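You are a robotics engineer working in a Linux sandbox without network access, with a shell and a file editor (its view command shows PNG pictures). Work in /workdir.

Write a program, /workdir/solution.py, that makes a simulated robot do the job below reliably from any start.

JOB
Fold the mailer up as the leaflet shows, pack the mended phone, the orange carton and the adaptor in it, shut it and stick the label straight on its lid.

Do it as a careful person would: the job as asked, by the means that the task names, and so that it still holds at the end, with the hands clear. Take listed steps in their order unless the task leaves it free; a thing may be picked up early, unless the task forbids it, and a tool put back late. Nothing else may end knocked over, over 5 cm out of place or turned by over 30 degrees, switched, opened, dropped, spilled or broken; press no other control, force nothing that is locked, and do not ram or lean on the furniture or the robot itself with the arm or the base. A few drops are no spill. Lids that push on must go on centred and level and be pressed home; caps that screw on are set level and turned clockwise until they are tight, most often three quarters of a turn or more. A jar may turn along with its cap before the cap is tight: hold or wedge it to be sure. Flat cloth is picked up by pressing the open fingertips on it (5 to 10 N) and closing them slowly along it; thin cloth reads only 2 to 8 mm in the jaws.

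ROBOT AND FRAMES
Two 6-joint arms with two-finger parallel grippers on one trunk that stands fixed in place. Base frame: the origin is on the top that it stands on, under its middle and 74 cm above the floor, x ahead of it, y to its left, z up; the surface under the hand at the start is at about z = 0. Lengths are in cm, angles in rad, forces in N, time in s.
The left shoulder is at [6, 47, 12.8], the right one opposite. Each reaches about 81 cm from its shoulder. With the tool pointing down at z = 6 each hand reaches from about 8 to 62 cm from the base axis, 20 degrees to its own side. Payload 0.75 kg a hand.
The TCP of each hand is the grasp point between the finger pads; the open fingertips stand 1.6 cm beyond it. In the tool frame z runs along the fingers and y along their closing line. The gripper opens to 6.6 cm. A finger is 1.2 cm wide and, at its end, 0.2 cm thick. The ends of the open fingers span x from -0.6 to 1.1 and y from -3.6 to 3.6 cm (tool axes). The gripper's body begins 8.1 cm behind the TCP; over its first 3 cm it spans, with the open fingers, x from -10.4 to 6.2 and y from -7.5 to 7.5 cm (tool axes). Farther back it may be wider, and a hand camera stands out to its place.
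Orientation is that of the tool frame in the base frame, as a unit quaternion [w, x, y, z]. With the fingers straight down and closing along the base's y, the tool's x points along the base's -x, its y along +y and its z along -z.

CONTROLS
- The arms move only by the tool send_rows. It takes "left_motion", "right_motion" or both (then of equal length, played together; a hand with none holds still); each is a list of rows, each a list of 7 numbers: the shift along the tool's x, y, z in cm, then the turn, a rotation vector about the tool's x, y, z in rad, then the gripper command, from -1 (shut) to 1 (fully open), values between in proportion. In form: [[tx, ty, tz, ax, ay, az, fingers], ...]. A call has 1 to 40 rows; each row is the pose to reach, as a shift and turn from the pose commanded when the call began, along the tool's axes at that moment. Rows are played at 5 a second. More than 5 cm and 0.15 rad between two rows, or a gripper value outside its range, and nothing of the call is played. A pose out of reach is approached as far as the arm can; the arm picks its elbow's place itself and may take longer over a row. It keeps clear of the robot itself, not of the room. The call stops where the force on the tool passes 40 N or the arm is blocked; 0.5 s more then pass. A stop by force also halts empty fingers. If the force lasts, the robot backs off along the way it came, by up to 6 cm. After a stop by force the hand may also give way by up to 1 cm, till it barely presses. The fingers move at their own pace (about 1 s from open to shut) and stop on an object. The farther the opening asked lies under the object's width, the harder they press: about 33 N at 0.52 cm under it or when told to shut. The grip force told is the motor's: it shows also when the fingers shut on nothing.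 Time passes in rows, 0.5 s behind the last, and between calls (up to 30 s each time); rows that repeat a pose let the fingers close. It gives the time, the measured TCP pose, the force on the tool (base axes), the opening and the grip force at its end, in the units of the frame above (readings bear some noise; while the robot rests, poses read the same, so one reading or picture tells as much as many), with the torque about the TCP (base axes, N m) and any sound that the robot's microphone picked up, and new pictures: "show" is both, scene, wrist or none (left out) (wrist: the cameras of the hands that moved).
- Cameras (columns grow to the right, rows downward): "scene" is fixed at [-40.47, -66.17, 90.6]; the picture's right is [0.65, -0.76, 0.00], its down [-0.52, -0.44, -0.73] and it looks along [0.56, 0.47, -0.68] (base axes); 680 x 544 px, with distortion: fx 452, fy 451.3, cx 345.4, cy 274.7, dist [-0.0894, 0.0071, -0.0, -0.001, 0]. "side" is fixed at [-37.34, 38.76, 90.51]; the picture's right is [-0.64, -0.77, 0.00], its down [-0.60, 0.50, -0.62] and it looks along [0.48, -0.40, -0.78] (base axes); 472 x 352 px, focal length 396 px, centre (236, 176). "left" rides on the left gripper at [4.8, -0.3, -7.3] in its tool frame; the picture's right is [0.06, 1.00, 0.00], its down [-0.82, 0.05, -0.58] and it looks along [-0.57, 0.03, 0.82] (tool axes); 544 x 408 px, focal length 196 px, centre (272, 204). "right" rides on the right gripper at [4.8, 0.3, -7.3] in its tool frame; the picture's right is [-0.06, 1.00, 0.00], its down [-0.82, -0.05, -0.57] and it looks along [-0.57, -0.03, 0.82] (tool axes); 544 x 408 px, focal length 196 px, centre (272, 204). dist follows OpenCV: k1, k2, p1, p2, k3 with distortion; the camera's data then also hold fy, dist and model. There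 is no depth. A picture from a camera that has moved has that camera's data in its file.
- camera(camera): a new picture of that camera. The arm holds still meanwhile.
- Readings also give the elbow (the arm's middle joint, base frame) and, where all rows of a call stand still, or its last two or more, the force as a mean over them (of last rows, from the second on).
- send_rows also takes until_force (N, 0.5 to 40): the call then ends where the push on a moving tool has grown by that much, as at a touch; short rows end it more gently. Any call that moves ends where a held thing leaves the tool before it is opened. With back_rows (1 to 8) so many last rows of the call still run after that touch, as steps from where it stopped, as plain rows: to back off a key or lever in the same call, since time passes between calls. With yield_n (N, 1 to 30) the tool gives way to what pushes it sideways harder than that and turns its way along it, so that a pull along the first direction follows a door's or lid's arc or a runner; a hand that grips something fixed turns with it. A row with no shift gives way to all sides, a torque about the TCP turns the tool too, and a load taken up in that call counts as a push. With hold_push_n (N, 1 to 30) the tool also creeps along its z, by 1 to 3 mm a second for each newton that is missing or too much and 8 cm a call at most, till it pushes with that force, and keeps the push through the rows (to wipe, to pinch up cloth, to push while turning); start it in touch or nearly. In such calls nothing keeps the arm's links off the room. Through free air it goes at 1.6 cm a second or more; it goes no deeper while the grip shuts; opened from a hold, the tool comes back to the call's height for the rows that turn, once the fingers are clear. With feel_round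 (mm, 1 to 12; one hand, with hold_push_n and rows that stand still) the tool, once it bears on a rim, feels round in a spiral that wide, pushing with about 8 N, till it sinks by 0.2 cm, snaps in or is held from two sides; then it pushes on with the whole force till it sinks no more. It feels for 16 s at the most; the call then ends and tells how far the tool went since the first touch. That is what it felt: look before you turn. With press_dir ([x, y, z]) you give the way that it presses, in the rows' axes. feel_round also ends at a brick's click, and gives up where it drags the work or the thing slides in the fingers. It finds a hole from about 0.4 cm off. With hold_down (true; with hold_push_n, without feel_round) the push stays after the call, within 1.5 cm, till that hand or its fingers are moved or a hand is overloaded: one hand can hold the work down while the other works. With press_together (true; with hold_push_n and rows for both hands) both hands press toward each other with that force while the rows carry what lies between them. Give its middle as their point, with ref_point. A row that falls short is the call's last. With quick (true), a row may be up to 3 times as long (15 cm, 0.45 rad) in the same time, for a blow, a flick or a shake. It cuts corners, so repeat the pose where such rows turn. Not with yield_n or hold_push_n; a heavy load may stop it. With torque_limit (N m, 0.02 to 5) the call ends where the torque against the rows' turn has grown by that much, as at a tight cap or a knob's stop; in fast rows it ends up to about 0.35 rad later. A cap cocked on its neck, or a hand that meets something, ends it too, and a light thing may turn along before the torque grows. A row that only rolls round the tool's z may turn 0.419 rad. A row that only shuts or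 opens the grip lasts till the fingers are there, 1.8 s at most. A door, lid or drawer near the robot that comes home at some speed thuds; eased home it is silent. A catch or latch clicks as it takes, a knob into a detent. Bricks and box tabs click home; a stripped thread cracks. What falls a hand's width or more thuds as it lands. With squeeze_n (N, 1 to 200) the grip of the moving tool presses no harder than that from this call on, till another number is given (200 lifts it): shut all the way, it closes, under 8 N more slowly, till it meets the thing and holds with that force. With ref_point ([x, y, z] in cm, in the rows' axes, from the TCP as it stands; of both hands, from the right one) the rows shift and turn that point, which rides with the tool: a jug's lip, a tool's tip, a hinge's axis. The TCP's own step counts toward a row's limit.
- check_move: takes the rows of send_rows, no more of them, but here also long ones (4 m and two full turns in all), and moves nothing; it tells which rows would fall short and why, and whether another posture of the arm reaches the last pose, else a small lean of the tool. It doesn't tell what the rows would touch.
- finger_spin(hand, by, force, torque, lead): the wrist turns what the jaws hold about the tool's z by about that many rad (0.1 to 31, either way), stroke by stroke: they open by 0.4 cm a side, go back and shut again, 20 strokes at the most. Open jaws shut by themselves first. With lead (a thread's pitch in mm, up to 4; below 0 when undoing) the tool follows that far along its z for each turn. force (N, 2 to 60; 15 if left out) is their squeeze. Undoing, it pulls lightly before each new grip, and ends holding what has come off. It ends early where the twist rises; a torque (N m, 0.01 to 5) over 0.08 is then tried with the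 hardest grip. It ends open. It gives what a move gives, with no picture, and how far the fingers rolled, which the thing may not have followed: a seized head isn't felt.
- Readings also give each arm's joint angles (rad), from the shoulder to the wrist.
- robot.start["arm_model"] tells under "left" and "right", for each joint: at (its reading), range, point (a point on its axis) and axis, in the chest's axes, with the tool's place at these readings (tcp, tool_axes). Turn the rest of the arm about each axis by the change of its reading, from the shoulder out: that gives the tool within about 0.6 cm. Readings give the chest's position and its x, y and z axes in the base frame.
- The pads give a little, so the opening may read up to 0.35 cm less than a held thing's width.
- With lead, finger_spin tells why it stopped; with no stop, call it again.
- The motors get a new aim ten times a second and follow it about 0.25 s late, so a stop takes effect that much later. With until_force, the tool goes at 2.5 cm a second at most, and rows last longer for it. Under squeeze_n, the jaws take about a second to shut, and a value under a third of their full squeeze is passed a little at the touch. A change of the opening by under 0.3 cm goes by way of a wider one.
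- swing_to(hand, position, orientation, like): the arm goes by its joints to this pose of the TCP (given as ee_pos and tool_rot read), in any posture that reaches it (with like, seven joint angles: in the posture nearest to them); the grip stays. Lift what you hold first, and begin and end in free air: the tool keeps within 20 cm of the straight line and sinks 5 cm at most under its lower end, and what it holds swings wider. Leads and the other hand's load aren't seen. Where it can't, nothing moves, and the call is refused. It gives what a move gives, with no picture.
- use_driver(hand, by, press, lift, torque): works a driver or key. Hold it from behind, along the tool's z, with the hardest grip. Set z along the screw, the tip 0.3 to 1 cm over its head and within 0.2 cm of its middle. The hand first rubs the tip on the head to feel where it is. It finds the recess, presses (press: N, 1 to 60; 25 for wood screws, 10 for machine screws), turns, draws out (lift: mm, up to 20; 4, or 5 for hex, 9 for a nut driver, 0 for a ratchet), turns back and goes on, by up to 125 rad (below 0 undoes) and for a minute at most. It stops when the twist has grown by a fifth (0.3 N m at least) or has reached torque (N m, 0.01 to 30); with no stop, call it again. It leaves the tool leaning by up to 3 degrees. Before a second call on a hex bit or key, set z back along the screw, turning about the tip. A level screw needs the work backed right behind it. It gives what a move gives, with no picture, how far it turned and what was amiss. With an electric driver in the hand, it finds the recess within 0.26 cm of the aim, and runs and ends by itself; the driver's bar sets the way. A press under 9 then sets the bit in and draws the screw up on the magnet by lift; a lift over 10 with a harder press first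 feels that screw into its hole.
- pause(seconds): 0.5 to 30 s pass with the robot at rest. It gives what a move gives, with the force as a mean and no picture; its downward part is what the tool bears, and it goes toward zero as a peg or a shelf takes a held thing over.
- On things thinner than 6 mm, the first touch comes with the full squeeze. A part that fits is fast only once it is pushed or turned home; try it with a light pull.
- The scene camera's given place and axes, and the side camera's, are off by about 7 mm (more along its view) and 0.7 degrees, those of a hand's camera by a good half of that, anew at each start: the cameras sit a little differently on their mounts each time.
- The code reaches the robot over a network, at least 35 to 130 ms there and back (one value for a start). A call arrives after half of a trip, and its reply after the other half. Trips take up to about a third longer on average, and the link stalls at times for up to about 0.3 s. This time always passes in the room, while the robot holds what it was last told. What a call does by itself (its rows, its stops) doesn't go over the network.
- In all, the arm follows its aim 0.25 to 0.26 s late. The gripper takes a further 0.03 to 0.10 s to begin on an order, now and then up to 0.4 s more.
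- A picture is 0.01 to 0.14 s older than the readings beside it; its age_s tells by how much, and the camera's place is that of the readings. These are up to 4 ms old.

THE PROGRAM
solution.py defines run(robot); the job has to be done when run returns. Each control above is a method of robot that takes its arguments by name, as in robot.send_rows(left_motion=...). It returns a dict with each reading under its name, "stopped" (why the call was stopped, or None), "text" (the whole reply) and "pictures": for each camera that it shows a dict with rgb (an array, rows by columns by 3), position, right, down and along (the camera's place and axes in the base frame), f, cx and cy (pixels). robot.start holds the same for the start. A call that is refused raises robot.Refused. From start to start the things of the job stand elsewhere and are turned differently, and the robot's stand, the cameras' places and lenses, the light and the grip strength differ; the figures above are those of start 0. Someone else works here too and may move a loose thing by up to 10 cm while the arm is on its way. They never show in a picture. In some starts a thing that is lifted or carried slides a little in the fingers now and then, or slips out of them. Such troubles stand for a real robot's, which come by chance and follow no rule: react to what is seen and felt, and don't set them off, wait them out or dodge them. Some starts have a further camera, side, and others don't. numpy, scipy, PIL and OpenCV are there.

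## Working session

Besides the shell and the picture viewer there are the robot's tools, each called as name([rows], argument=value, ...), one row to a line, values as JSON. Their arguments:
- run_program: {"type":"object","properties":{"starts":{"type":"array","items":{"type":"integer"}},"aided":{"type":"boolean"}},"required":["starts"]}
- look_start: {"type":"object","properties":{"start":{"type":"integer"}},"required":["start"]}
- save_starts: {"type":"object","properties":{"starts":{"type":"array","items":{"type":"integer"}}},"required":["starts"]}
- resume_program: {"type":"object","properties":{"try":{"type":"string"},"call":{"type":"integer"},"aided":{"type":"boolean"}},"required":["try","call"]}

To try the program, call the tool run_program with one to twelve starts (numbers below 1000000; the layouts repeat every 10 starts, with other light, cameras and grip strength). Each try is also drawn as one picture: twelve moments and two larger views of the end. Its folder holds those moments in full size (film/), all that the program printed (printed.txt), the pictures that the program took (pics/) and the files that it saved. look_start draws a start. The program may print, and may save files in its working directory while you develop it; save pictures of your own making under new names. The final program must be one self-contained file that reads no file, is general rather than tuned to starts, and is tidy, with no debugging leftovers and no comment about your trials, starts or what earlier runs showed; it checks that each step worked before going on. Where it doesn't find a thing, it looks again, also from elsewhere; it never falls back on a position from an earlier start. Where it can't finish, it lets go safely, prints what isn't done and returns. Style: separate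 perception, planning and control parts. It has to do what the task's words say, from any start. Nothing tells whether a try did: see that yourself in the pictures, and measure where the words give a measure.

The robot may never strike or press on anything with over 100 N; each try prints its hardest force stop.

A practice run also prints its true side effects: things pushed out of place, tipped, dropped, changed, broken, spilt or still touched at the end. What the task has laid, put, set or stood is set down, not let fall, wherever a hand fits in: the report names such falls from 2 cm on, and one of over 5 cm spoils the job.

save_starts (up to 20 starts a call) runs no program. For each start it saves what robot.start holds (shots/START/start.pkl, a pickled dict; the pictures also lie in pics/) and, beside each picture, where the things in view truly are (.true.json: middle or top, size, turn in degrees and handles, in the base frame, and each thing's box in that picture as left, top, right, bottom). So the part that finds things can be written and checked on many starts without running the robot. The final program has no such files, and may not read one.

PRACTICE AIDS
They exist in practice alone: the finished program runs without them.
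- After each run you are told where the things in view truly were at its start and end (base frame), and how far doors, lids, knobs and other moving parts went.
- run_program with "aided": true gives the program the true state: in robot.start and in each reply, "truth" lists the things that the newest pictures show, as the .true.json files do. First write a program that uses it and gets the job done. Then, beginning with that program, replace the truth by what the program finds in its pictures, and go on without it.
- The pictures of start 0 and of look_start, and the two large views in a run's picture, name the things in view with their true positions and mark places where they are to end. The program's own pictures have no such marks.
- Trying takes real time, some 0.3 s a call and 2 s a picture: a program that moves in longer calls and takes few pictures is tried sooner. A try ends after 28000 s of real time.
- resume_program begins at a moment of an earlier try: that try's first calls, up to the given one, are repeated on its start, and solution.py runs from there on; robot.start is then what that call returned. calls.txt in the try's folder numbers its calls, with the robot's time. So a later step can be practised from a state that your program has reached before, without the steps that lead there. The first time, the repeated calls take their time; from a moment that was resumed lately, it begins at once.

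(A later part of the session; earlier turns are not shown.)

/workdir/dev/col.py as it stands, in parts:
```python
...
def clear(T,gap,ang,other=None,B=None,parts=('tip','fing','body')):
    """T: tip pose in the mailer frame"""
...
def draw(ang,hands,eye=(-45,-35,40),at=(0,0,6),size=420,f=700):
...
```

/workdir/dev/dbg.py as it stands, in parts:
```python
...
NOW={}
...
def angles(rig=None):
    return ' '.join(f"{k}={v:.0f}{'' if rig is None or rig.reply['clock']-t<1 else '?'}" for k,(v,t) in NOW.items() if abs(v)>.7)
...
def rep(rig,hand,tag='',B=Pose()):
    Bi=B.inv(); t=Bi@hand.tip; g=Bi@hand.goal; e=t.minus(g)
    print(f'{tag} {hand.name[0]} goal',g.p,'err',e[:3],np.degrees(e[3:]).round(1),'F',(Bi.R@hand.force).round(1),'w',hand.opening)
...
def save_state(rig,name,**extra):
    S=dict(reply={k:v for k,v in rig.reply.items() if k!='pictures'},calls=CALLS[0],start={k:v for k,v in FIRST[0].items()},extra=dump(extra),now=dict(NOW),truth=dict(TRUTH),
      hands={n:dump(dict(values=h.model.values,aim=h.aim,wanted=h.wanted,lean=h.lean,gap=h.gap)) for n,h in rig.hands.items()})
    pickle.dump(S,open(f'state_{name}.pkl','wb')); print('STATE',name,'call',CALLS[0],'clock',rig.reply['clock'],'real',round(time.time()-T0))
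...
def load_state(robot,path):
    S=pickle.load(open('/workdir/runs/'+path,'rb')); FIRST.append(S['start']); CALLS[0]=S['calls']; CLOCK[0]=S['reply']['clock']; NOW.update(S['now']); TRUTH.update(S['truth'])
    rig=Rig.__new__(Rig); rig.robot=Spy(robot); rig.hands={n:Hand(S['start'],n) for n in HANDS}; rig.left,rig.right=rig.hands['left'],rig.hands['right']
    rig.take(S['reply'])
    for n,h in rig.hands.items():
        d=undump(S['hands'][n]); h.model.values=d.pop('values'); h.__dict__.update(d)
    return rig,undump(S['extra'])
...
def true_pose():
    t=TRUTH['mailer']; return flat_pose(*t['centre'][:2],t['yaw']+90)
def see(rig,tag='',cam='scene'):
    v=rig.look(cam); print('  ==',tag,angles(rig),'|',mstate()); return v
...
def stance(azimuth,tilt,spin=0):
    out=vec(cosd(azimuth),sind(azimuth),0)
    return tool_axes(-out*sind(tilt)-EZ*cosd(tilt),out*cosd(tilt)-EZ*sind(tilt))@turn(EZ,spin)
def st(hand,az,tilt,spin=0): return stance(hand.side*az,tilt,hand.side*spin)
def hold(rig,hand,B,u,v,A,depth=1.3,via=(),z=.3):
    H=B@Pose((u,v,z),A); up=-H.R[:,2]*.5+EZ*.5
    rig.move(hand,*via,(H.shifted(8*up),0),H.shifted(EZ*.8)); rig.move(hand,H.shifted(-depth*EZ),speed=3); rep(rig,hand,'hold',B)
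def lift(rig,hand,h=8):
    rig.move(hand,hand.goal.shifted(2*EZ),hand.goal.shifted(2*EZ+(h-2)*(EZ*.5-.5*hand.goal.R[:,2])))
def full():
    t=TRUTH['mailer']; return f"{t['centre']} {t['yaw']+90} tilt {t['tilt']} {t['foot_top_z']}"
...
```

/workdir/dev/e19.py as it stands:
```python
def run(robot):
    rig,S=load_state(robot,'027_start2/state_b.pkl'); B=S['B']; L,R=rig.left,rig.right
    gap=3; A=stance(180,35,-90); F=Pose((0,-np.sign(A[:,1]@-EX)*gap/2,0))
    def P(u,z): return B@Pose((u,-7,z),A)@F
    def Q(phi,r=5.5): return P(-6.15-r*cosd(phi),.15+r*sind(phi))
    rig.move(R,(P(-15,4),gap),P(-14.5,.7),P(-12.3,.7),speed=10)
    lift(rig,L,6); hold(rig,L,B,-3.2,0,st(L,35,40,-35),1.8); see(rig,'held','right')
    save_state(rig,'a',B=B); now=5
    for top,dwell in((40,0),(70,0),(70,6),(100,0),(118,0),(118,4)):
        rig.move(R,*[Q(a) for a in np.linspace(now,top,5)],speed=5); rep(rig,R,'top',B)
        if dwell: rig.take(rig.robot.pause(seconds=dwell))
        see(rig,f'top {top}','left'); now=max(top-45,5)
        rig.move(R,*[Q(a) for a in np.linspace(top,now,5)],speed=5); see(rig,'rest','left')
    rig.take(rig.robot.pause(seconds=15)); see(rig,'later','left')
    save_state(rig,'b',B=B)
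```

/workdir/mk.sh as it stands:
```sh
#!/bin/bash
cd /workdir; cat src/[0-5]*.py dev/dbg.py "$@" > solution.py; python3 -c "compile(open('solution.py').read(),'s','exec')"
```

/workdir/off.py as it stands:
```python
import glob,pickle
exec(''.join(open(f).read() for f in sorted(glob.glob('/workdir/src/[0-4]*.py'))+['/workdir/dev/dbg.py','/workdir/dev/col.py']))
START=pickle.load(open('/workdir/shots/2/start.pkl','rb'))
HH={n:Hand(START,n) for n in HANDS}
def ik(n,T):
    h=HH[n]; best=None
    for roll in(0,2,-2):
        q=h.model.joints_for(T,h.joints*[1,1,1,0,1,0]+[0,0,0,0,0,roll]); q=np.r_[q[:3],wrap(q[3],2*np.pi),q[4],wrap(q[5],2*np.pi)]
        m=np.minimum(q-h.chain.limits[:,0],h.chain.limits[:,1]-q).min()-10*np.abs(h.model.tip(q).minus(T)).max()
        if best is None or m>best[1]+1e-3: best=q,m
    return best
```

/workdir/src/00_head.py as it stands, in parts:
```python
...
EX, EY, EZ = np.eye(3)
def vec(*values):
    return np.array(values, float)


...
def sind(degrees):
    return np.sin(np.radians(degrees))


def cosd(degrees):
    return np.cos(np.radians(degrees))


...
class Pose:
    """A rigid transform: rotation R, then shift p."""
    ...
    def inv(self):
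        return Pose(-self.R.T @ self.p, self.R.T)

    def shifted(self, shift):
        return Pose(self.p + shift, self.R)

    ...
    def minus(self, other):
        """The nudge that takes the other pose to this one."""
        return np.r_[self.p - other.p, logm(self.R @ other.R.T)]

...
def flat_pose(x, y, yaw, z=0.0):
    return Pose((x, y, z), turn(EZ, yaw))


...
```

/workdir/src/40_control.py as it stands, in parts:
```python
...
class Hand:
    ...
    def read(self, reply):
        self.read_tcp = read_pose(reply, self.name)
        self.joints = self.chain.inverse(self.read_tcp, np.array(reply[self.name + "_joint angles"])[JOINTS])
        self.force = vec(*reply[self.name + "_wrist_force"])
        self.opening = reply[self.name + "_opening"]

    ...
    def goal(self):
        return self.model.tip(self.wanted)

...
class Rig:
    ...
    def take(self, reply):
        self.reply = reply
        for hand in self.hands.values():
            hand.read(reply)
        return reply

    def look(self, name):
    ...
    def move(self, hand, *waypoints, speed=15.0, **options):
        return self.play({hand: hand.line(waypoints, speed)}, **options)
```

```bash
cd /workdir && cat > dev/e20.py <<'E'
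def run(robot):
    rig,S=load_state(robot,'029_start2/state_b.pkl'); B=true_pose(); L,R=rig.left,rig.right
    gap=3; A=stance(180,35,-90); F=Pose((0,-np.sign(A[:,1]@-EX)*gap/2,0))
    def P(u,z): return B@Pose((u,-7,z),A)@F
    def Q(phi,r=5.5): return P(-6.15-r*cosd(phi),.15+r*sind(phi))
    def tell(t): rig.look('left'); print(t,NOW['front'][0],NOW['frontearR'][0],(B.inv()@R.tip).minus(B.inv()@R.goal)[:3])
    for a in(76,70,62,55): rig.move(R,Q(a),speed=5); tell(a)
    for top,dwell in((140,0),(140,30),(158,0)):
        rig.move(R,*[Q(a) for a in np.linspace(55,top,7)],speed=8)
        if dwell: rig.take(rig.robot.pause(seconds=dwell))
        tell('top')
        rig.move(R,*[Q(a) for a in np.linspace(top,55,7)],speed=8); tell('rest')
    rig.take(rig.robot.pause(seconds=30)); tell('later')
    save_state(rig,'b',B=B)
E
./mk.sh dev/e20.py
```

```text
(no output)
```

resume_program(try="029_start2", call=126, aided=true)

```text
start 2: the program ran to its end; ended at 317 s after 23 calls; force stops 0; side effects: send box is still touched; send box front is still touched; picture: runs/030_start2/film.png
truly, at the start (base frame, cm): mailer middle [19.9, -4.8, 0.2], turned -102.0 degrees; mended phone middle [6.2, 21.9, 0.8], turned -108.0 degrees; mailer inside top [20.3, -4.9, 0.3], turned -102.0 degrees; orange carton middle [6.2, 33.3, 0.8], turned -110.0 degrees; adaptor middle [27.7, 23.9, 1.1], turned -108.0 degrees; label middle [24.0, -46.6, 7.5], turned -78.0 degrees; mailer lid middle [38.7, -8.9, 0.2], turned to -0.0 degrees (shut 90.0, open 0.0); mailer back wall middle [29.4, -6.9, 0.2], turned to -0.0 degrees (shut 90.0, open 0.0); mailer right lid wing middle [36.2, -20.5, 0.2], turned to 0.0 degrees (shut 90.0, open 0.0); mailer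 right back ear middle [26.6, -19.3, 0.2], turned to 0.0 degrees (shut 90.0, open 0.0); mailer tuck flap middle [47.7, -10.9, 0.2], turned to -0.0 degrees (shut 90.0, open 0.0); mailer left lid wing middle [41.3, 2.6, 0.2], turned to 0.0 degrees (shut 90.0, open 0.0); mailer left inner wall middle [24.6, 16.3, 0.2], turned to 0.0 degrees (shut 90.0, open 0.0); mailer right outer wall middle [17.0, -18.4, 0.2], turned to 0.0 degrees (shut 90.0, open 0.0); mailer left back ear middle [32.0, 5.6, 0.2], turned to 0.0 degrees (shut 90.0, open 0.0); mailer left wall top middle [23.7, 12.5, 0.2], turned to 0.0 degrees (shut 90.0, open 0.0)
truly, at the end (base frame, cm): mailer middle [25.4, -7.9, 0.2], turned -90.0 degrees; mended phone middle [6.2, 21.9, 0.8], turned -108.0 degrees; mailer inside top [25.8, -7.9, 0.3], turned -90.0 degrees; orange carton middle [6.2, 33.3, 0.8], turned -110.0 degrees; adaptor middle [27.7, 23.9, 1.1], turned -108.0 degrees; label middle [24.0, -46.6, 7.5], turned -78.0 degrees; mailer right front ear middle [17.8, -20.5, 3.4], turned to -16.3 degrees (shut 90.0, open 0.0); mailer front wall middle [18.7, -7.9, 3.6], turned to 80.2 degrees (shut 90.0, open 0.0); mailer back wall middle [35.1, -8.0, 0.8], turned to 9.9 degrees (shut 90.0, open 0.0); mailer left outer wall middle [25.5, 6.0, 0.2], turned to 0.0 degrees (shut 90.0, open 0.0); mailer right outer wall middle [25.3, -21.8, 0.2], turned to 0.0 degrees (shut 90.0, open 0.0); mailer left front ear middle [18.0, 4.8, 3.4], turned to -16.3 degrees (shut 90.0, open 0.0); mailer left wall top middle [25.6, 9.9, 0.2], turned to -0.0 degrees (shut 90.0, open 0.0); mailer right wall top middle [25.3, -25.7, 0.2], turned to -0.0 degrees (shut 90.0, open 0.0); mailer lid middle [44.5, -8.0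, 2.3], turned to -0.8 degrees (shut 90.0, open 0.0); mailer right back ear middle [34.9, -20.7, 0.7], turned to 0.1 degrees (shut 90.0, open 0.0)
truly, parts that move: mailer lid turns from 90 (shut) to 0 (open) degrees: -0 at the start, -0.8 to -0 on the way, -0.8 at the end; mailer back wall turns from 90 (shut) to 0 (open) degrees: -0 at the start, -0 to 9.9 on the way, 9.9 at the end; mailer right lid wing turns from 90 (shut) to 0 (open) degrees: 0 at the start, 0 to 0 on the way, 0 at the end; mailer right back ear turns from 90 (shut) to 0 (open) degrees: 0 at the start, 0 to 0.1 on the way, 0.1 at the end; mailer tuck flap turns from 90 (shut) to 0 (open) degrees: -0 at the start, -0 to -0 on the way, -0 at the end; mailer left lid wing turns from 90 (shut) to 0 (open) degrees: 0 at the start, 0 to 0 on the way, 0 at the end; mailer left inner wall turns from 90 (shut) to 0 (open) degrees: 0 at the start, 0 to 0 on the way, 0 at the end; mailer right outer wall turns from 90 (shut) to 0 (open) degrees: 0 at the start, 0 to 0 on the way, 0 at the end
76 81.7 -0.5 [0.09 0.14 0.33]
70 75.8 -0.5 [0.08 0.12 0.12]
62 73.5 -0.5 [ 0.06 -0.02 -0.09]
55 73.5 -0.5 [0.12 0.01 0.04]
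top 136.7 -3.0 [-0.43  0.26  0.27]
rest 75.4 -1.0 [-0.    0.02  0.05]
top 139.2 -8.6 [-0.19  0.24  0.1 ]
rest 81.6 -0.7 [-0.    0.08  0.05]
top 147.2 -25.3 [-0.71  0.29  0.94]
rest 81.9 -16.3 [0.03 0.07 0.05]
later 80.2 -16.3 [-0.01 -0.29 -0.24]
STATE b call 149 clock 317.3 real 154
```

```bash
cd /workdir
cat > dev/e21.py <<'E'
def back_path(phi,r,v,az,tilt=60):
    return Pose((6.15+r*cosd(phi)+.4*sind(phi),v,.15+r*sind(phi)-.4*cosd(phi)),stance(az,tilt,0))
KEYS=[(5.5,14,12.6,90,55),(20,14,12,90,58),(40,12.5,10.5,80,62),(60,10,8.5,65,64),(80,7.5,7,55,62),(100,6.3,6,55,58),(120,6,6,55,55),(130,6,6,55,55),(139,6,6,55,55)]
HB=(-2.5,-5,(95,28,-95))
def run(robot):
    rig,S=load_state(robot,'027_start2/state_b.pkl'); B=S['B']; L,R=rig.left,rig.right
    gap=3; A=stance(180,35,-90); F=Pose((0,-np.sign(A[:,1]@-EX)*gap/2,0))
    def P(u,z): return B@Pose((u,-6,z),A)@F
    def Q(phi,r=5.5): return P(-6.15-r*cosd(phi),.15+r*sind(phi))
    def tell(t,n='front',c='left'): rig.look(c); print(t,NOW[n][0],angles(rig),full())
    rig.move(R,(P(-15,4),gap),P(-14.5,.7),P(-12.3,.7),speed=10)
    lift(rig,L,6); hold(rig,L,B,.8,1,st(L,50,35,-50),1.6); now=5
    for dwell in(30,30,30):
        rig.move(R,*[Q(a) for a in np.linspace(now,137,9)],speed=8); rig.take(rig.robot.pause(seconds=dwell)); tell('top'); now=70
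        rig.move(R,*[Q(a) for a in np.linspace(137,now,5)],speed=10); tell('rest')
    rig.move(R,R.goal.shifted(vec(0,0,6))); lift(rig,L,14); rig.move(L,B@Pose((18,26,14),stance(90,55,0)))
    see(rig); B=true_pose()
    save_state(rig,'a',B=B)
    hold(rig,R,B,*HB[:2],st(R,*HB[2]),1.4,via=[(B@Pose((-3,-10,16),st(R,*HB[2])),0)]); see(rig)
    rig.move(L,B@Pose((20,17.5,3),stance(90,55,0)),B@Pose((20,16.5,.9),stance(90,55,0)),B@back_path(*KEYS[0]),speed=8)
    for ks in(KEYS[1:3],KEYS[3:6],KEYS[6:]):
        rig.move(L,*[B@back_path(*k) for k in ks],speed=7); rep(rig,L,'',B); see(rig)
    save_state(rig,'b',B=B)
E
python3 - <<'E'
exec(open('off.py').read()); exec(open('dev/e21.py').read())
B=flat_pose(25,-7.1,-2)
H=Pose((*HB[:2],.3),stance(*(vec(*HB[2])*[-1,1,-1]))); print(H.R, ik('right',B@H))
for k in KEYS:
    T=back_path(*k); a=dict(front=88,back=max(k[0],10),lid=min(0,(95-k[0])*1.6))
    print(k,clear(T,0,a,(H,0),B),ik('left',B@T)[1].round(2),'\n     H',clear(H,0,a,parts=('fing','body')))
cv2.imwrite('pics/a.png',np.hstack([draw(a,[(T,0),(H,0)],eye=e) for e in((-45,35,40),(0,-70,8))]))
E
./mk.sh dev/e21.py
```

```text
[[-0.99  0.16  0.04]
 [ 0.16  0.87  0.47]
 [ 0.04  0.47 -0.88]] (array([1.02, 0.12, 2.3 , 0.64, 0.33, 0.66]), np.float64(0.8021795079639243))
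(5.5, 14, 12.6, 90, 55) tip: wingL -0.1 table 0.7 | fing: wingL -0.1 table 1.3 | body: table 1.5 wingL 6.3 0.54 
     H fing: front -0.1 frontearR -0.1 | body: frontearR -0.1 front 0.7
(20, 14, 12, 90, 58) tip: wingL -0.1 lid 2.5 | fing: wingL -0.1 lid 3.7 | body: table 4.4 wingL 6.2 0.6 
     H fing: front -0.1 frontearR -0.1 | body: frontearR -0.1 front 0.7
(40, 12.5, 10.5, 80, 62) tip: wingL -0.1 lid 1.0 | fing: wingL -0.1 lid 2.1 | body: wingL 3.8 table 7.0 0.63 
     H fing: front -0.1 frontearR -0.1 | body: frontearR -0.1 front 0.7
(60, 10, 8.5, 65, 64) tip: lid -0.1 wingL -0.1 | fing: wingL -0.1 lid 0.1 | body: wingL 0.6 tuck 5.0 0.57 
     H fing: front -0.1 frontearR -0.1 | body: frontearR -0.1 front 0.7
(80, 7.5, 7, 55, 62) tip: lid -0.1 back 0.2 | fing: lid -0.1 wingL -0.1 | body: wingL 0.2 tuck 3.0 0.53 
     H fing: front -0.1 frontearR -0.1 | body: frontearR -0.1 wingR 0.4
(100, 6.3, 6, 55, 58) tip: back -0.0 lid 0.1 | fing: lid 0.3 back 0.5 | body: wingL -0.1 tuck 2.9 0.57 
     H fing: front -0.1 frontearR -0.1 | body: wingR -0.1 frontearR -0.1
(120, 6, 6, 55, 55) tip: back 0.0 lid 0.4 | fing: wingL 0.1 lid 0.2 | body: wingL -0.1 tuck 0.7 0.61 
     H fing: front -0.1 frontearR -0.1 | body: wingR -0.1 frontearR -0.1
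(130, 6, 6, 55, 55) tip: back -0.0 lid 0.3 | fing: wingL -0.1 lid -0.1 | body: wingL -0.1 tuck -0.1 0.62 
     H fing: front -0.1 frontearR -0.1 | body: wingR -0.1 frontearR -0.1
(139, 6, 6, 55, 55) tip: back -0.1 lid 0.2 | fing: wingL -0.1 lid -0.1 | body: tuck -0.1 wingL -0.1 0.62 
     H fing: front -0.1 frontearR -0.1 | body: wingR -0.1 frontearR -0.1
```

```bash
cd /workdir && cat > dev/e21.py <<'E'
def run(robot):
    rig,S=load_state(robot,'027_start2/state_b.pkl'); B=S['B']; L,R=rig.left,rig.right
    gap=3; A=stance(180,35,-90); F=Pose((0,-np.sign(A[:,1]@-EX)*gap/2,0))
    def P(u,z): return B@Pose((u,-6,z),A)@F
    def Q(phi,r=5.5): return P(-6.15-r*cosd(phi),.15+r*sind(phi))
    def tell(t,n='front',c='left'): rig.look(c); print(t,NOW[n][0],rig.reply['clock'],round(time.time()-T0),end=' | ')
    rig.move(R,(P(-15,4),gap),P(-14.5,.7),P(-12.3,.7),speed=10)
    lift(rig,L,6); hold(rig,L,B,.8,1,st(L,50,35,-50),1.6); now=5
    for top,dwell in((117,0),(117,1),(117,1),(117,2),(117,2),(137,0),(137,1),(137,1)):
        rig.move(R,*[Q(a) for a in np.linspace(now,top,7)],speed=10)
        for k in range(dwell): rig.take(rig.robot.pause(seconds=30))
        tell('top'); now=55
        rig.move(R,*[Q(a) for a in np.linspace(top,now,5)],speed=10); tell('rest'); print()
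    for k in range(4): rig.take(rig.robot.pause(seconds=30)); tell('later')
    save_state(rig,'a',B=B)
E
./mk.sh dev/e21.py
```

```text
(no output)
```

resume_program(try="027_start2", call=78, aided=true)

```text
start 2: the program ran to its end; ended at 534 s after 52 calls; force stops 0; side effects: send box is still touched; send box front is still touched; picture: runs/031_start2/film.png
truly, at the start (base frame, cm): mailer middle [19.9, -4.8, 0.2], turned -102.0 degrees; mended phone middle [6.2, 21.9, 0.8], turned -108.0 degrees; mailer inside top [20.3, -4.9, 0.3], turned -102.0 degrees; orange carton middle [6.2, 33.3, 0.8], turned -110.0 degrees; adaptor middle [27.7, 23.9, 1.1], turned -108.0 degrees; label middle [24.0, -46.6, 7.5], turned -78.0 degrees; mailer lid middle [38.7, -8.9, 0.2], turned to -0.0 degrees (shut 90.0, open 0.0); mailer back wall middle [29.4, -6.9, 0.2], turned to -0.0 degrees (shut 90.0, open 0.0); mailer right lid wing middle [36.2, -20.5, 0.2], turned to 0.0 degrees (shut 90.0, open 0.0); mailer right back ear middle [26.6, -19.3, 0.2], turned to 0.0 degrees (shut 90.0, open 0.0); mailer tuck flap middle [47.7, -10.9, 0.2], turned to -0.0 degrees (shut 90.0, open 0.0); mailer left lid wing middle [41.3, 2.6, 0.2], turned to 0.0 degrees (shut 90.0, open 0.0); mailer left inner wall middle [24.6, 16.3, 0.2], turned to 0.0 degrees (shut 90.0, open 0.0); mailer right outer wall middle [17.0, -18.4, 0.2], turned to 0.0 degrees (shut 90.0, open 0.0); mailer left back ear middle [32.0, 5.6, 0.2], turned to 0.0 degrees (shut 90.0, open 0.0); mailer left wall top middle [23.7, 12.5, 0.2], turned to 0.0 degrees (shut 90.0, open 0.0)
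truly, at the end (base frame, cm): mailer middle [25.5, -7.8, 0.2], turned -90.0 degrees; mended phone middle [6.2, 21.9, 0.8], turned -108.0 degrees; mailer inside top [25.9, -7.8, 0.3], turned -90.0 degrees; orange carton middle [6.2, 33.3, 0.8], turned -110.0 degrees; adaptor middle [27.7, 23.9, 1.1], turned -108.0 degrees; label middle [24.0, -46.6, 7.5], turned -78.0 degrees; mailer front wall middle [18.3, -7.8, 3.5], turned to 73.3 degrees (shut 90.0, open 0.0); mailer back wall middle [35.1, -7.8, 0.8], turned to 10.5 degrees (shut 90.0, open 0.0); mailer right front ear middle [18.3, -20.5, 3.4], turned to 0.0 degrees (shut 90.0, open 0.0); mailer left outer wall middle [25.5, 6.1, 0.2], turned to 0.0 degrees (shut 90.0, open 0.0); mailer left back ear middle [35.0, 5.0, 0.8], turned to -0.0 degrees (shut 90.0, open 0.0); mailer right outer wall middle [25.5, -21.7, 0.2], turned to 0.1 degrees (shut 90.0, open 0.0); mailer left front ear middle [18.4, 5.0, 3.4], turned to 0.0 degrees (shut 90.0, open 0.0); mailer right back ear middle [35.0, -20.6, 0.8], turned to 0.0 degrees (shut 90.0, open 0.0); mailer left wall top middle [25.5, 10.0, 0.2], turned to -0.0 degrees (shut 90.0, open 0.0); mailer right wall top middle [25.5, -25.6, 0.2], turned to -0.1 degrees (shut 90.0, open 0.0)
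truly, parts that move: mailer lid turns from 90 (shut) to 0 (open) degrees: -0 at the start, -0.7 to 0.1 on the way, -0.7 at the end; mailer back wall turns from 90 (shut) to 0 (open) degrees: -0 at the start, -0 to 10.5 on the way, 10.5 at the end; mailer right lid wing turns from 90 (shut) to 0 (open) degrees: 0 at the start, 0 to 0.1 on the way, 0.1 at the end; mailer right back ear turns from 90 (shut) to 0 (open) degrees: 0 at the start, 0 to 0.1 on the way, 0 at the end; mailer tuck flap turns from 90 (shut) to 0 (open) degrees: -0 at the start, -0 to -0 on the way, -0 at the end; mailer left lid wing turns from 90 (shut) to 0 (open) degrees: 0 at the start, 0 to 0.1 on the way, 0.1 at the end; mailer left inner wall turns from 90 (shut) to 0 (open) degrees: 0 at the start, 0 to 0 on the way, 0 at the end; mailer right outer wall turns from 90 (shut) to 0 (open) degrees: 0 at the start, 0 to 0.9 on the way, 0.1 at the end
hold l goal [ 0.8  1.  -1.3] err [ 0.08 -0.29  1.57] [-1.3  0.7  0.4] F [ 0.5  6.9 19.7] w 0.0
top 109.3 138.8 12 | rest 55.8 140.5 16 | 
top 110.8 173.1 54 | rest 64.8 174.8 57 | 
top 112.2 207.6 90 | rest 65.7 209.3 93 | 
top 110.6 272.6 151 | rest 65.7 274.2 154 | 
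top 110.1 337.5 218 | rest 65.7 339.2 222 | 
top 129.8 341.3 226 | rest 69.7 342.9 229 | 
top 131.2 375.6 271 | rest 77.7 377.3 274 | 
top 131.5 410.0 313 | rest 75.2 411.7 316 | 
later 73.7 442.4 347 | later 73.4 473.0 380 | later 73.3 503.7 414 | later 73.3 534.3 444 | STATE a call 130 clock 534.3 real 444
```

```bash
cd /workdir; ls; wc -l src/*.py dev/*.py
```

```text
an1.py
an2.py
an3.py
an4.py
an5.py
an6.py
an7.py
an8.py
dev
geo.py
lay.py
mk.sh
mont.py
off.py
pics
rect0.py
runs
shots
show_truth.py
solution.py
src
start0
t1.py
  110 src/00_head.py
  151 src/10_model.py
  247 src/20_vision.py
  142 src/40_control.py
   60 dev/base.py
   46 dev/col.py
  111 dev/dbg.py
   22 dev/e1.py
   14 dev/e10.py
   20 dev/e11.py
   16 dev/e12.py
    4 dev/e13.py
   19 dev/e14.py
   26 dev/e15.py
   27 dev/e16.py
   21 dev/e17.py
   24 dev/e18.py
   15 dev/e19.py
   19 dev/e2.py
   14 dev/e20.py
   15 dev/e21.py
   30 dev/e3.py
   12 dev/e4.py
   14 dev/e5.py
   17 dev/e6.py
   24 dev/e7.py
   29 dev/e8.py
   14 dev/e9.py
   30 dev/kin.py
   56 dev/model.py
 1349 total
```

```bash
cd /workdir; cat src/00_head.py src/10_model.py src/40_control.py
```

```text
"""Fold a roll-end mailer, pack three things in it, shut it and label it.

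The file has five parts: geometry, models, perception, control and the job.
Lengths are in cm, forces in N, panel angles in degrees, joint angles in rad.
"""
import cv2
import numpy as np
from scipy.ndimage import map_coordinates
from scipy.spatial.transform import Rotation


class Failed(Exception):
    """A step could not be done."""


# =============================================================================
# Geometry
# =============================================================================

EX, EY, EZ = np.eye(3)


def vec(*values):
    return np.array(values, float)


def unit(v):
    v = np.asarray(v, float)
    return v / np.linalg.norm(v)


def expm(rotvec):
    """Rotation matrix of a rotation vector."""
    angle = np.sqrt(rotvec @ rotvec)
    if angle < 1e-12:
        return np.eye(3)
    x, y, z = rotvec / angle
    k = np.array([[0, -z, y], [z, 0, -x], [-y, x, 0]])
    return np.eye(3) + np.sin(angle) * k + (1 - np.cos(angle)) * k @ k


def logm(matrix):
    """Rotation vector of a rotation matrix."""
    return Rotation.from_matrix(matrix).as_rotvec()


def turn(axis, degrees):
    return expm(unit(axis) * np.radians(degrees))


def sind(degrees):
    return np.sin(np.radians(degrees))


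def cosd(degrees):
    return np.cos(np.radians(degrees))


def heading(v):
    return np.degrees(np.arctan2(v[1], v[0]))


def wrap(degrees, period=360.0):
    return (degrees + period / 2) % period - period / 2


class Pose:
    """A rigid transform: rotation R, then shift p."""

    def __init__(self, p=(0, 0, 0), R=np.eye(3)):
        self.p, self.R = np.array(p, float), np.array(R, float)

    def __matmul__(self, other):
        if isinstance(other, Pose):
            return Pose(self.p + self.R @ other.p, self.R @ other.R)
        return np.asarray(other, float) @ self.R.T + self.p

    def inv(self):
        return Pose(-self.R.T @ self.p, self.R.T)

    def shifted(self, shift):
        return Pose(self.p + shift, self.R)

    def nudged(self, delta):
        """Shifted by delta[:3] and turned about its own origin by delta[3:]."""
        return Pose(self.p + delta[:3], expm(delta[3:]) @ self.R)

    def minus(self, other):
        """The nudge that takes the other pose to this one."""
        return np.r_[self.p - other.p, logm(self.R @ other.R.T)]

    @property
    def yaw(self):
        return heading(self.R[:, 0])


def flat_pose(x, y, yaw, z=0.0):
    return Pose((x, y, z), turn(EZ, yaw))


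def hinge(point, axis, degrees):
    """The transform that turns about a line."""
    rot = turn(axis, degrees)
    return Pose(point - rot @ np.asarray(point, float), rot)


def jacobian(function, x, step=1e-5):
    value = function(x)
    return value, np.array([(function(x + d) - value) / step for d in np.eye(len(x)) * step]).T


# =============================================================================
# Models: the mailer, the gripper and the arms
# =============================================================================

# The mailer's frame has its origin under the middle of the base, x (u) towards
# the lid, y (v) to the left and z up.
CARD = 0.3
HALF_DEPTH, HALF_WIDTH, WALL = 6.15, 10.3, 7.1
LID_LENGTH, LID_HALF_WIDTH = 11.95, 9.2
SIDES = {"L": 1, "R": -1}


def _make_panels():
    """name: (parent, point on the crease, its axis, outline in the flat blank)."""
    panels = {
        "base": (None, None, None, [(-6.15, -10.3), (6.15, -10.3), (6.15, 10.3), (-6.15, 10.3)]),
        "front": ("base", (-6.15, 0), (0, 1),
                  [(-6.15, -10), (-6.15, 10), (-13.25, 10), (-13.25, 1.1), (-12.5, 0.8),
                   (-12.15, 0), (-12.5, -0.8), (-13.25, -1.1), (-13.25, -10)]),
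        "back": ("base", (6.15, 0), (0, -1), [(6.15, -10), (13.25, -10), (13.25, 10), (6.15, 10)]),
        "lid": ("back", (13.25, 0), (0, -1), [(13.25, -9.2), (25.2, -9.2), (25.2, 9.2), (13.25, 9.2)]),
        "tuck": ("lid", (25.2, 0), (0, -1),
                 [(25.2, -8.8), (29.9, -8.8), (31.25, -8.2), (31.8, -6.8), (31.8, 6.8),
                  (31.25, 8.2), (29.9, 8.8), (25.2, 8.8)]),
    }
    ear = [(6.5, 10), (13.0, 10), (12.85, 13.2), (11.45, 15.7), (6.9, 15.7), (6.5, 15.2)]
    wing = [(13.6, 9.2), (24.5, 9.2), (22.4, 15.4), (18.6, 15.4), (16.6, 14.2), (15.1, 12.75), (14.1, 11.2)]
    for side, s in SIDES.items():
        def add(name, parent, crease, outline, su=1):
            mirrored = [(su * u, s * v) for u, v in outline][::s * su]
            panels[name + side] = (parent, (0, s * crease), (s, 0), mirrored)
        add("outer", "base", 10.3, [(-6.27, 10.3), (6.27, 10.3), (6.27, 17.4), (-6.27, 17.4)])
        add("top", "outer" + side, 17.4, [(-5.85, 17.4), (5.85, 17.4), (5.85, 18.1), (-5.85, 18.1)])
        add("inner", "top" + side, 18.1, [(-5.85, 18.1), (5.85, 18.1), (5.55, 24.95), (-5.55, 24.95)])
        add("frontear", "front", 10.0, ear, -1)
        add("backear", "back", 10.0, ear)
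        add("wing", "lid", 9.2, wing)
    return panels


PANELS = _make_panels()
OUTLINES = {name: np.array([(u, v, CARD / 2) for u, v in panel[3]]) for name, panel in PANELS.items()}


def panel_poses(angles):
    """For each panel the transform from the flat blank to its folded place."""
    poses = {"base": Pose()}
    for name, (parent, point, axis, _) in PANELS.items():
        if parent:
            angle = angles.get(name, 0.0)
            poses[name] = poses[parent]
            if angle:
                poses[name] = poses[parent] @ hinge(vec(*point, CARD / 2), vec(*axis, 0), angle)
    return poses


# Poses of a hand are those of its tip: the point between the fingers' ends.
TIP = Pose((0.23, 0, 1.65))
FULL_OPENING = 6.6
FINGER_HALF_WIDTH, FINGER_END = 0.5, 0.23


def tool_axes(along, camera_side):
    """Tool axes with the fingers along one direction and the camera towards another."""
    z = unit(along)
    x = unit(camera_side - z * (z @ camera_side))
    return np.column_stack([x, np.cross(z, x), z])


DOWN = tool_axes(-EZ, -EX)
JOINTS = [0, 1, 3, 4, 5, 6]


class Chain:
    """An arm's nominal kinematics, as its motors read it."""

    def __init__(self, start, hand):
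        model, chest = start["arm_model"][hand], vec(*start["chest position"])
        self.home = np.array(model["at"])[JOINTS]
        self.limits = np.array(model["range"])[JOINTS]
        self.points = np.array(model["point"])[JOINTS] + chest
        self.axes = np.array([unit(a) for a in np.array(model["axis"])[JOINTS]])
        self.tcp = Pose(chest + model["tcp"], Rotation.from_matrix(np.array(model["tool_axes"]).T).as_matrix())

    def links(self, q):
        """The TCP's pose, and a point and the axis of each joint."""
        rot, shift, points, axes = np.eye(3), np.zeros(3), [], []
        for point, axis, angle in zip(self.points, self.axes, q - self.home):
            points.append(rot @ point + shift)
            axes.append(rot @ axis)
            step = expm(axis * angle)
            shift = shift + rot @ (point - step @ point)
            rot = rot @ step
        return Pose(shift, rot) @ self.tcp, np.array(points), np.array(axes)

    def forward(self, q):
        return self.links(q)[0]

    def inverse(self, goal, seed):
        q = np.array(seed, float)
        for _ in range(80):
            pose, points, axes = self.links(q)
            error = goal.minus(pose) * [1, 1, 1, 20, 20, 20]
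            if np.abs(error).max() < 1e-3:
                break
            jac = np.vstack([np.cross(axes, pose.p - points).T, 20 * axes.T])
            step = np.linalg.solve(jac.T @ jac + 0.01 * np.eye(6), jac.T @ error)
            q += step * min(1.0, 0.3 / np.abs(step).max())
        return q

    def sag_and_play(self, q):
        """Per joint: how far it hangs from its aim, and half the width of its dead band."""
        pose, points, axes = self.links(q)
        lever = np.einsum("ij,ij->i", axes, np.cross(pose @ vec(-1, 0, -11) - points, -EZ))
        sag = vec(0, 0.38 * lever[1], 9.7, 1.1 * lever[3], 0.4 * lever[4], 0)
        play = vec(1.8, 0.29 * abs(lever[1]), 9.0, 3.6, 4.2, 4.5)
        return sag / 1000, play / 1000


class ArmModel:
    """Where an arm's tip and camera truly are at given motor readings.

    The 17 calibration values are the joints' offsets, a shift and tilt of the
    arm's foot, and the error of the camera's mount.
    """

    SPREAD = np.r_[[0.015] * 3, [0.04] * 3, [0.25] * 3, [0.005] * 2, [0.6, 0.6, 1.0], [0.006] * 3]

    def __init__(self, chain, mount):
        self.chain, self.nominal_mount = chain, mount
        self.values = np.zeros(17)

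    def foot(self, values):
        rot, point = expm(np.r_[values[9:11], 0]), self.chain.points[0]
        return Pose(point - rot @ point + values[6:9], rot)

    def tcp(self, q, values):
        return self.foot(values) @ self.chain.forward(q + values[:6])

    def tip(self, q):
        return self.tcp(q, self.values) @ TIP

    def camera(self, q, values=None):
        values = self.values if values is None else values
        return self.tcp(q, values) @ self.nominal_mount.nudged(values[11:])

    def joints_for(self, tip, seed):
        offsets = self.values[:6]
        return self.chain.inverse(self.foot(self.values).inv() @ tip @ TIP.inv(), seed + offsets) - offsets


# =============================================================================
# Control
# =============================================================================

HANDS = {"left": 1, "right": -1}
ROW_TIME = 0.2


def read_pose(reply, hand):
    w, x, y, z = reply[hand + "_tool_rot"]
    return Pose(reply[hand + "_ee_pos"], Rotation.from_quat([x, y, z, w]).as_matrix())


class Hand:
    """One arm: its model, its latest readings, what it was told and what is wanted of it."""

    def __init__(self, start, name):
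        self.name, self.side = name, HANDS[name]
        self.chain = Chain(start, name)
        camera = View(start["pictures"][name], name).pose
        self.model = ArmModel(self.chain, read_pose(start, name).inv() @ camera)
        self.read(start)
        self.accept_place()
        self.gap = self.opening

    def read(self, reply):
        self.read_tcp = read_pose(reply, self.name)
        self.joints = self.chain.inverse(self.read_tcp, np.array(reply[self.name + "_joint angles"])[JOINTS])
        self.force = vec(*reply[self.name + "_wrist_force"])
        self.opening = reply[self.name + "_opening"]

    def accept_place(self):
        """After a stop the robot aims at where it stands."""
        self.aim, self.wanted = self.read_tcp, self.joints.copy()
        self.lean = np.zeros(6)

    @property
    def tip(self):
        return self.model.tip(self.joints)

    @property
    def goal(self):
        return self.model.tip(self.wanted)

    def aim_for(self, joints):
        """The TCP pose to command so that the joints, with their sag and friction, get to these angles."""
        step = joints - self.wanted
        self.lean = np.where(np.abs(step) > 3e-4, np.sign(step), self.lean)
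        self.wanted = joints
        sag, play = self.chain.sag_and_play(joints)
        return self.chain.forward(joints - sag + self.lean * play)

    def solve(self, tip, seed):
        joints, limits = self.model.joints_for(tip, seed), self.chain.limits
        if (np.abs(self.model.tip(joints).minus(tip)).max() > 0.02
                or (joints < limits[:, 0] + 0.04).any() or (joints > limits[:, 1] - 0.04).any()):
            raise Failed(f"the {self.name} hand cannot reach {tip.p.round(1)} (joints {joints.round(2)})")
        return joints

    def line(self, waypoints, speed):
        """Rows (joints, opening) along straight lines through tip poses, or (pose, opening) pairs."""
        rows, pose, joints, gap = [], self.goal, self.wanted, self.gap
        for waypoint in waypoints:
            end, end_gap = waypoint if isinstance(waypoint, tuple) else (waypoint, gap)
            delta = end.minus(pose)
            count = int(max(np.linalg.norm(delta[:3]) / min(speed * ROW_TIME, 3.0), np.linalg.norm(delta[3:]) / 0.1,
                            abs(end_gap - gap) / 1.4)) + 1
            for k in range(1, count + 1):
                joints = self.solve(pose.nudged(delta * k / count), joints)
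                rows.append((joints, gap + (end_gap - gap) * k / count))
            pose, gap = end, end_gap
        return rows


class Rig:
    """Both arms and the cameras."""

    def __init__(self, robot):
        self.robot = robot
        self.hands = {name: Hand(robot.start, name) for name in HANDS}
        self.left, self.right = self.hands["left"], self.hands["right"]
        self.reply = robot.start

    def take(self, reply):
        self.reply = reply
        for hand in self.hands.values():
            hand.read(reply)
        return reply

    def look(self, name):
        picture = self.robot.camera(camera=name)["pictures"][name]
        if name not in HANDS:
            return View(picture, name)
        hand = self.hands[name]
        view = View(picture, name, hand.joints, hand.opening)
        view.pose = hand.model.camera(hand.joints)
        return view

    def swing(self, hand, tip, seed=None):
        """Goes through free air by the joints; this also makes the commanded pose known."""
        joints = hand.model.joints_for(tip, hand.wanted if seed is None else seed)
        hand.aim = hand.aim_for(joints)
        x, y, z, w = Rotation.from_matrix(hand.aim.R).as_quat().tolist()
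        reply = self.take(self.robot.swing_to(hand=hand.name, position=hand.aim.p.tolist(), orientation=[w, x, y, z],
                                              like=np.insert(joints, 2, 0.0).tolist()))
        if reply["stopped"]:
            hand.accept_place()
        return not reply["stopped"]

    def play(self, paths, **options):
        """Plays rows for one hand or both together. Tells whether they ran to their end."""
        rows, last = [], {hand: hand.aim for hand in paths}
        for k in range(max(len(path) for path in paths.values())):
            row = {hand: path[min(k, len(path) - 1)] for hand, path in paths.items()}
            aims = {hand: hand.aim_for(joints) for hand, (joints, _) in row.items()}
            steps = {hand: aims[hand].minus(last[hand]) for hand in paths}
            parts = int(max(max(np.linalg.norm(d[:3]) / 4.8, np.linalg.norm(d[3:]) / 0.145) for d in steps.values())) + 1
            rows += [{hand: (last[hand].nudged(steps[hand] * i / parts), row[hand][1]) for hand in paths}
                     for i in range(1, parts + 1)]
            last = aims
        for first in range(0, len(rows), 40):
            motions = {}
            for hand in paths:
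                to_tool, motion = hand.aim.inv(), []
                for row in rows[first:first + 40]:
                    hand.aim, hand.gap = row[hand]
                    step = to_tool @ hand.aim
                    grip = float(np.clip(2 * hand.gap / FULL_OPENING - 1, -1, 1))
                    motion.append([*step.p.tolist(), *logm(step.R).tolist(), grip])
                motions[hand.name + "_motion"] = motion
            if self.take(self.robot.send_rows(**motions, **options))["stopped"]:
                for hand in paths:
                    hand.accept_place()
                return False
            if "out of reach" in self.reply["text"]:
                raise Failed("an arm fell short of its path")
        return True

    def move(self, hand, *waypoints, speed=15.0, **options):
        return self.play({hand: hand.line(waypoints, speed)}, **options)
```

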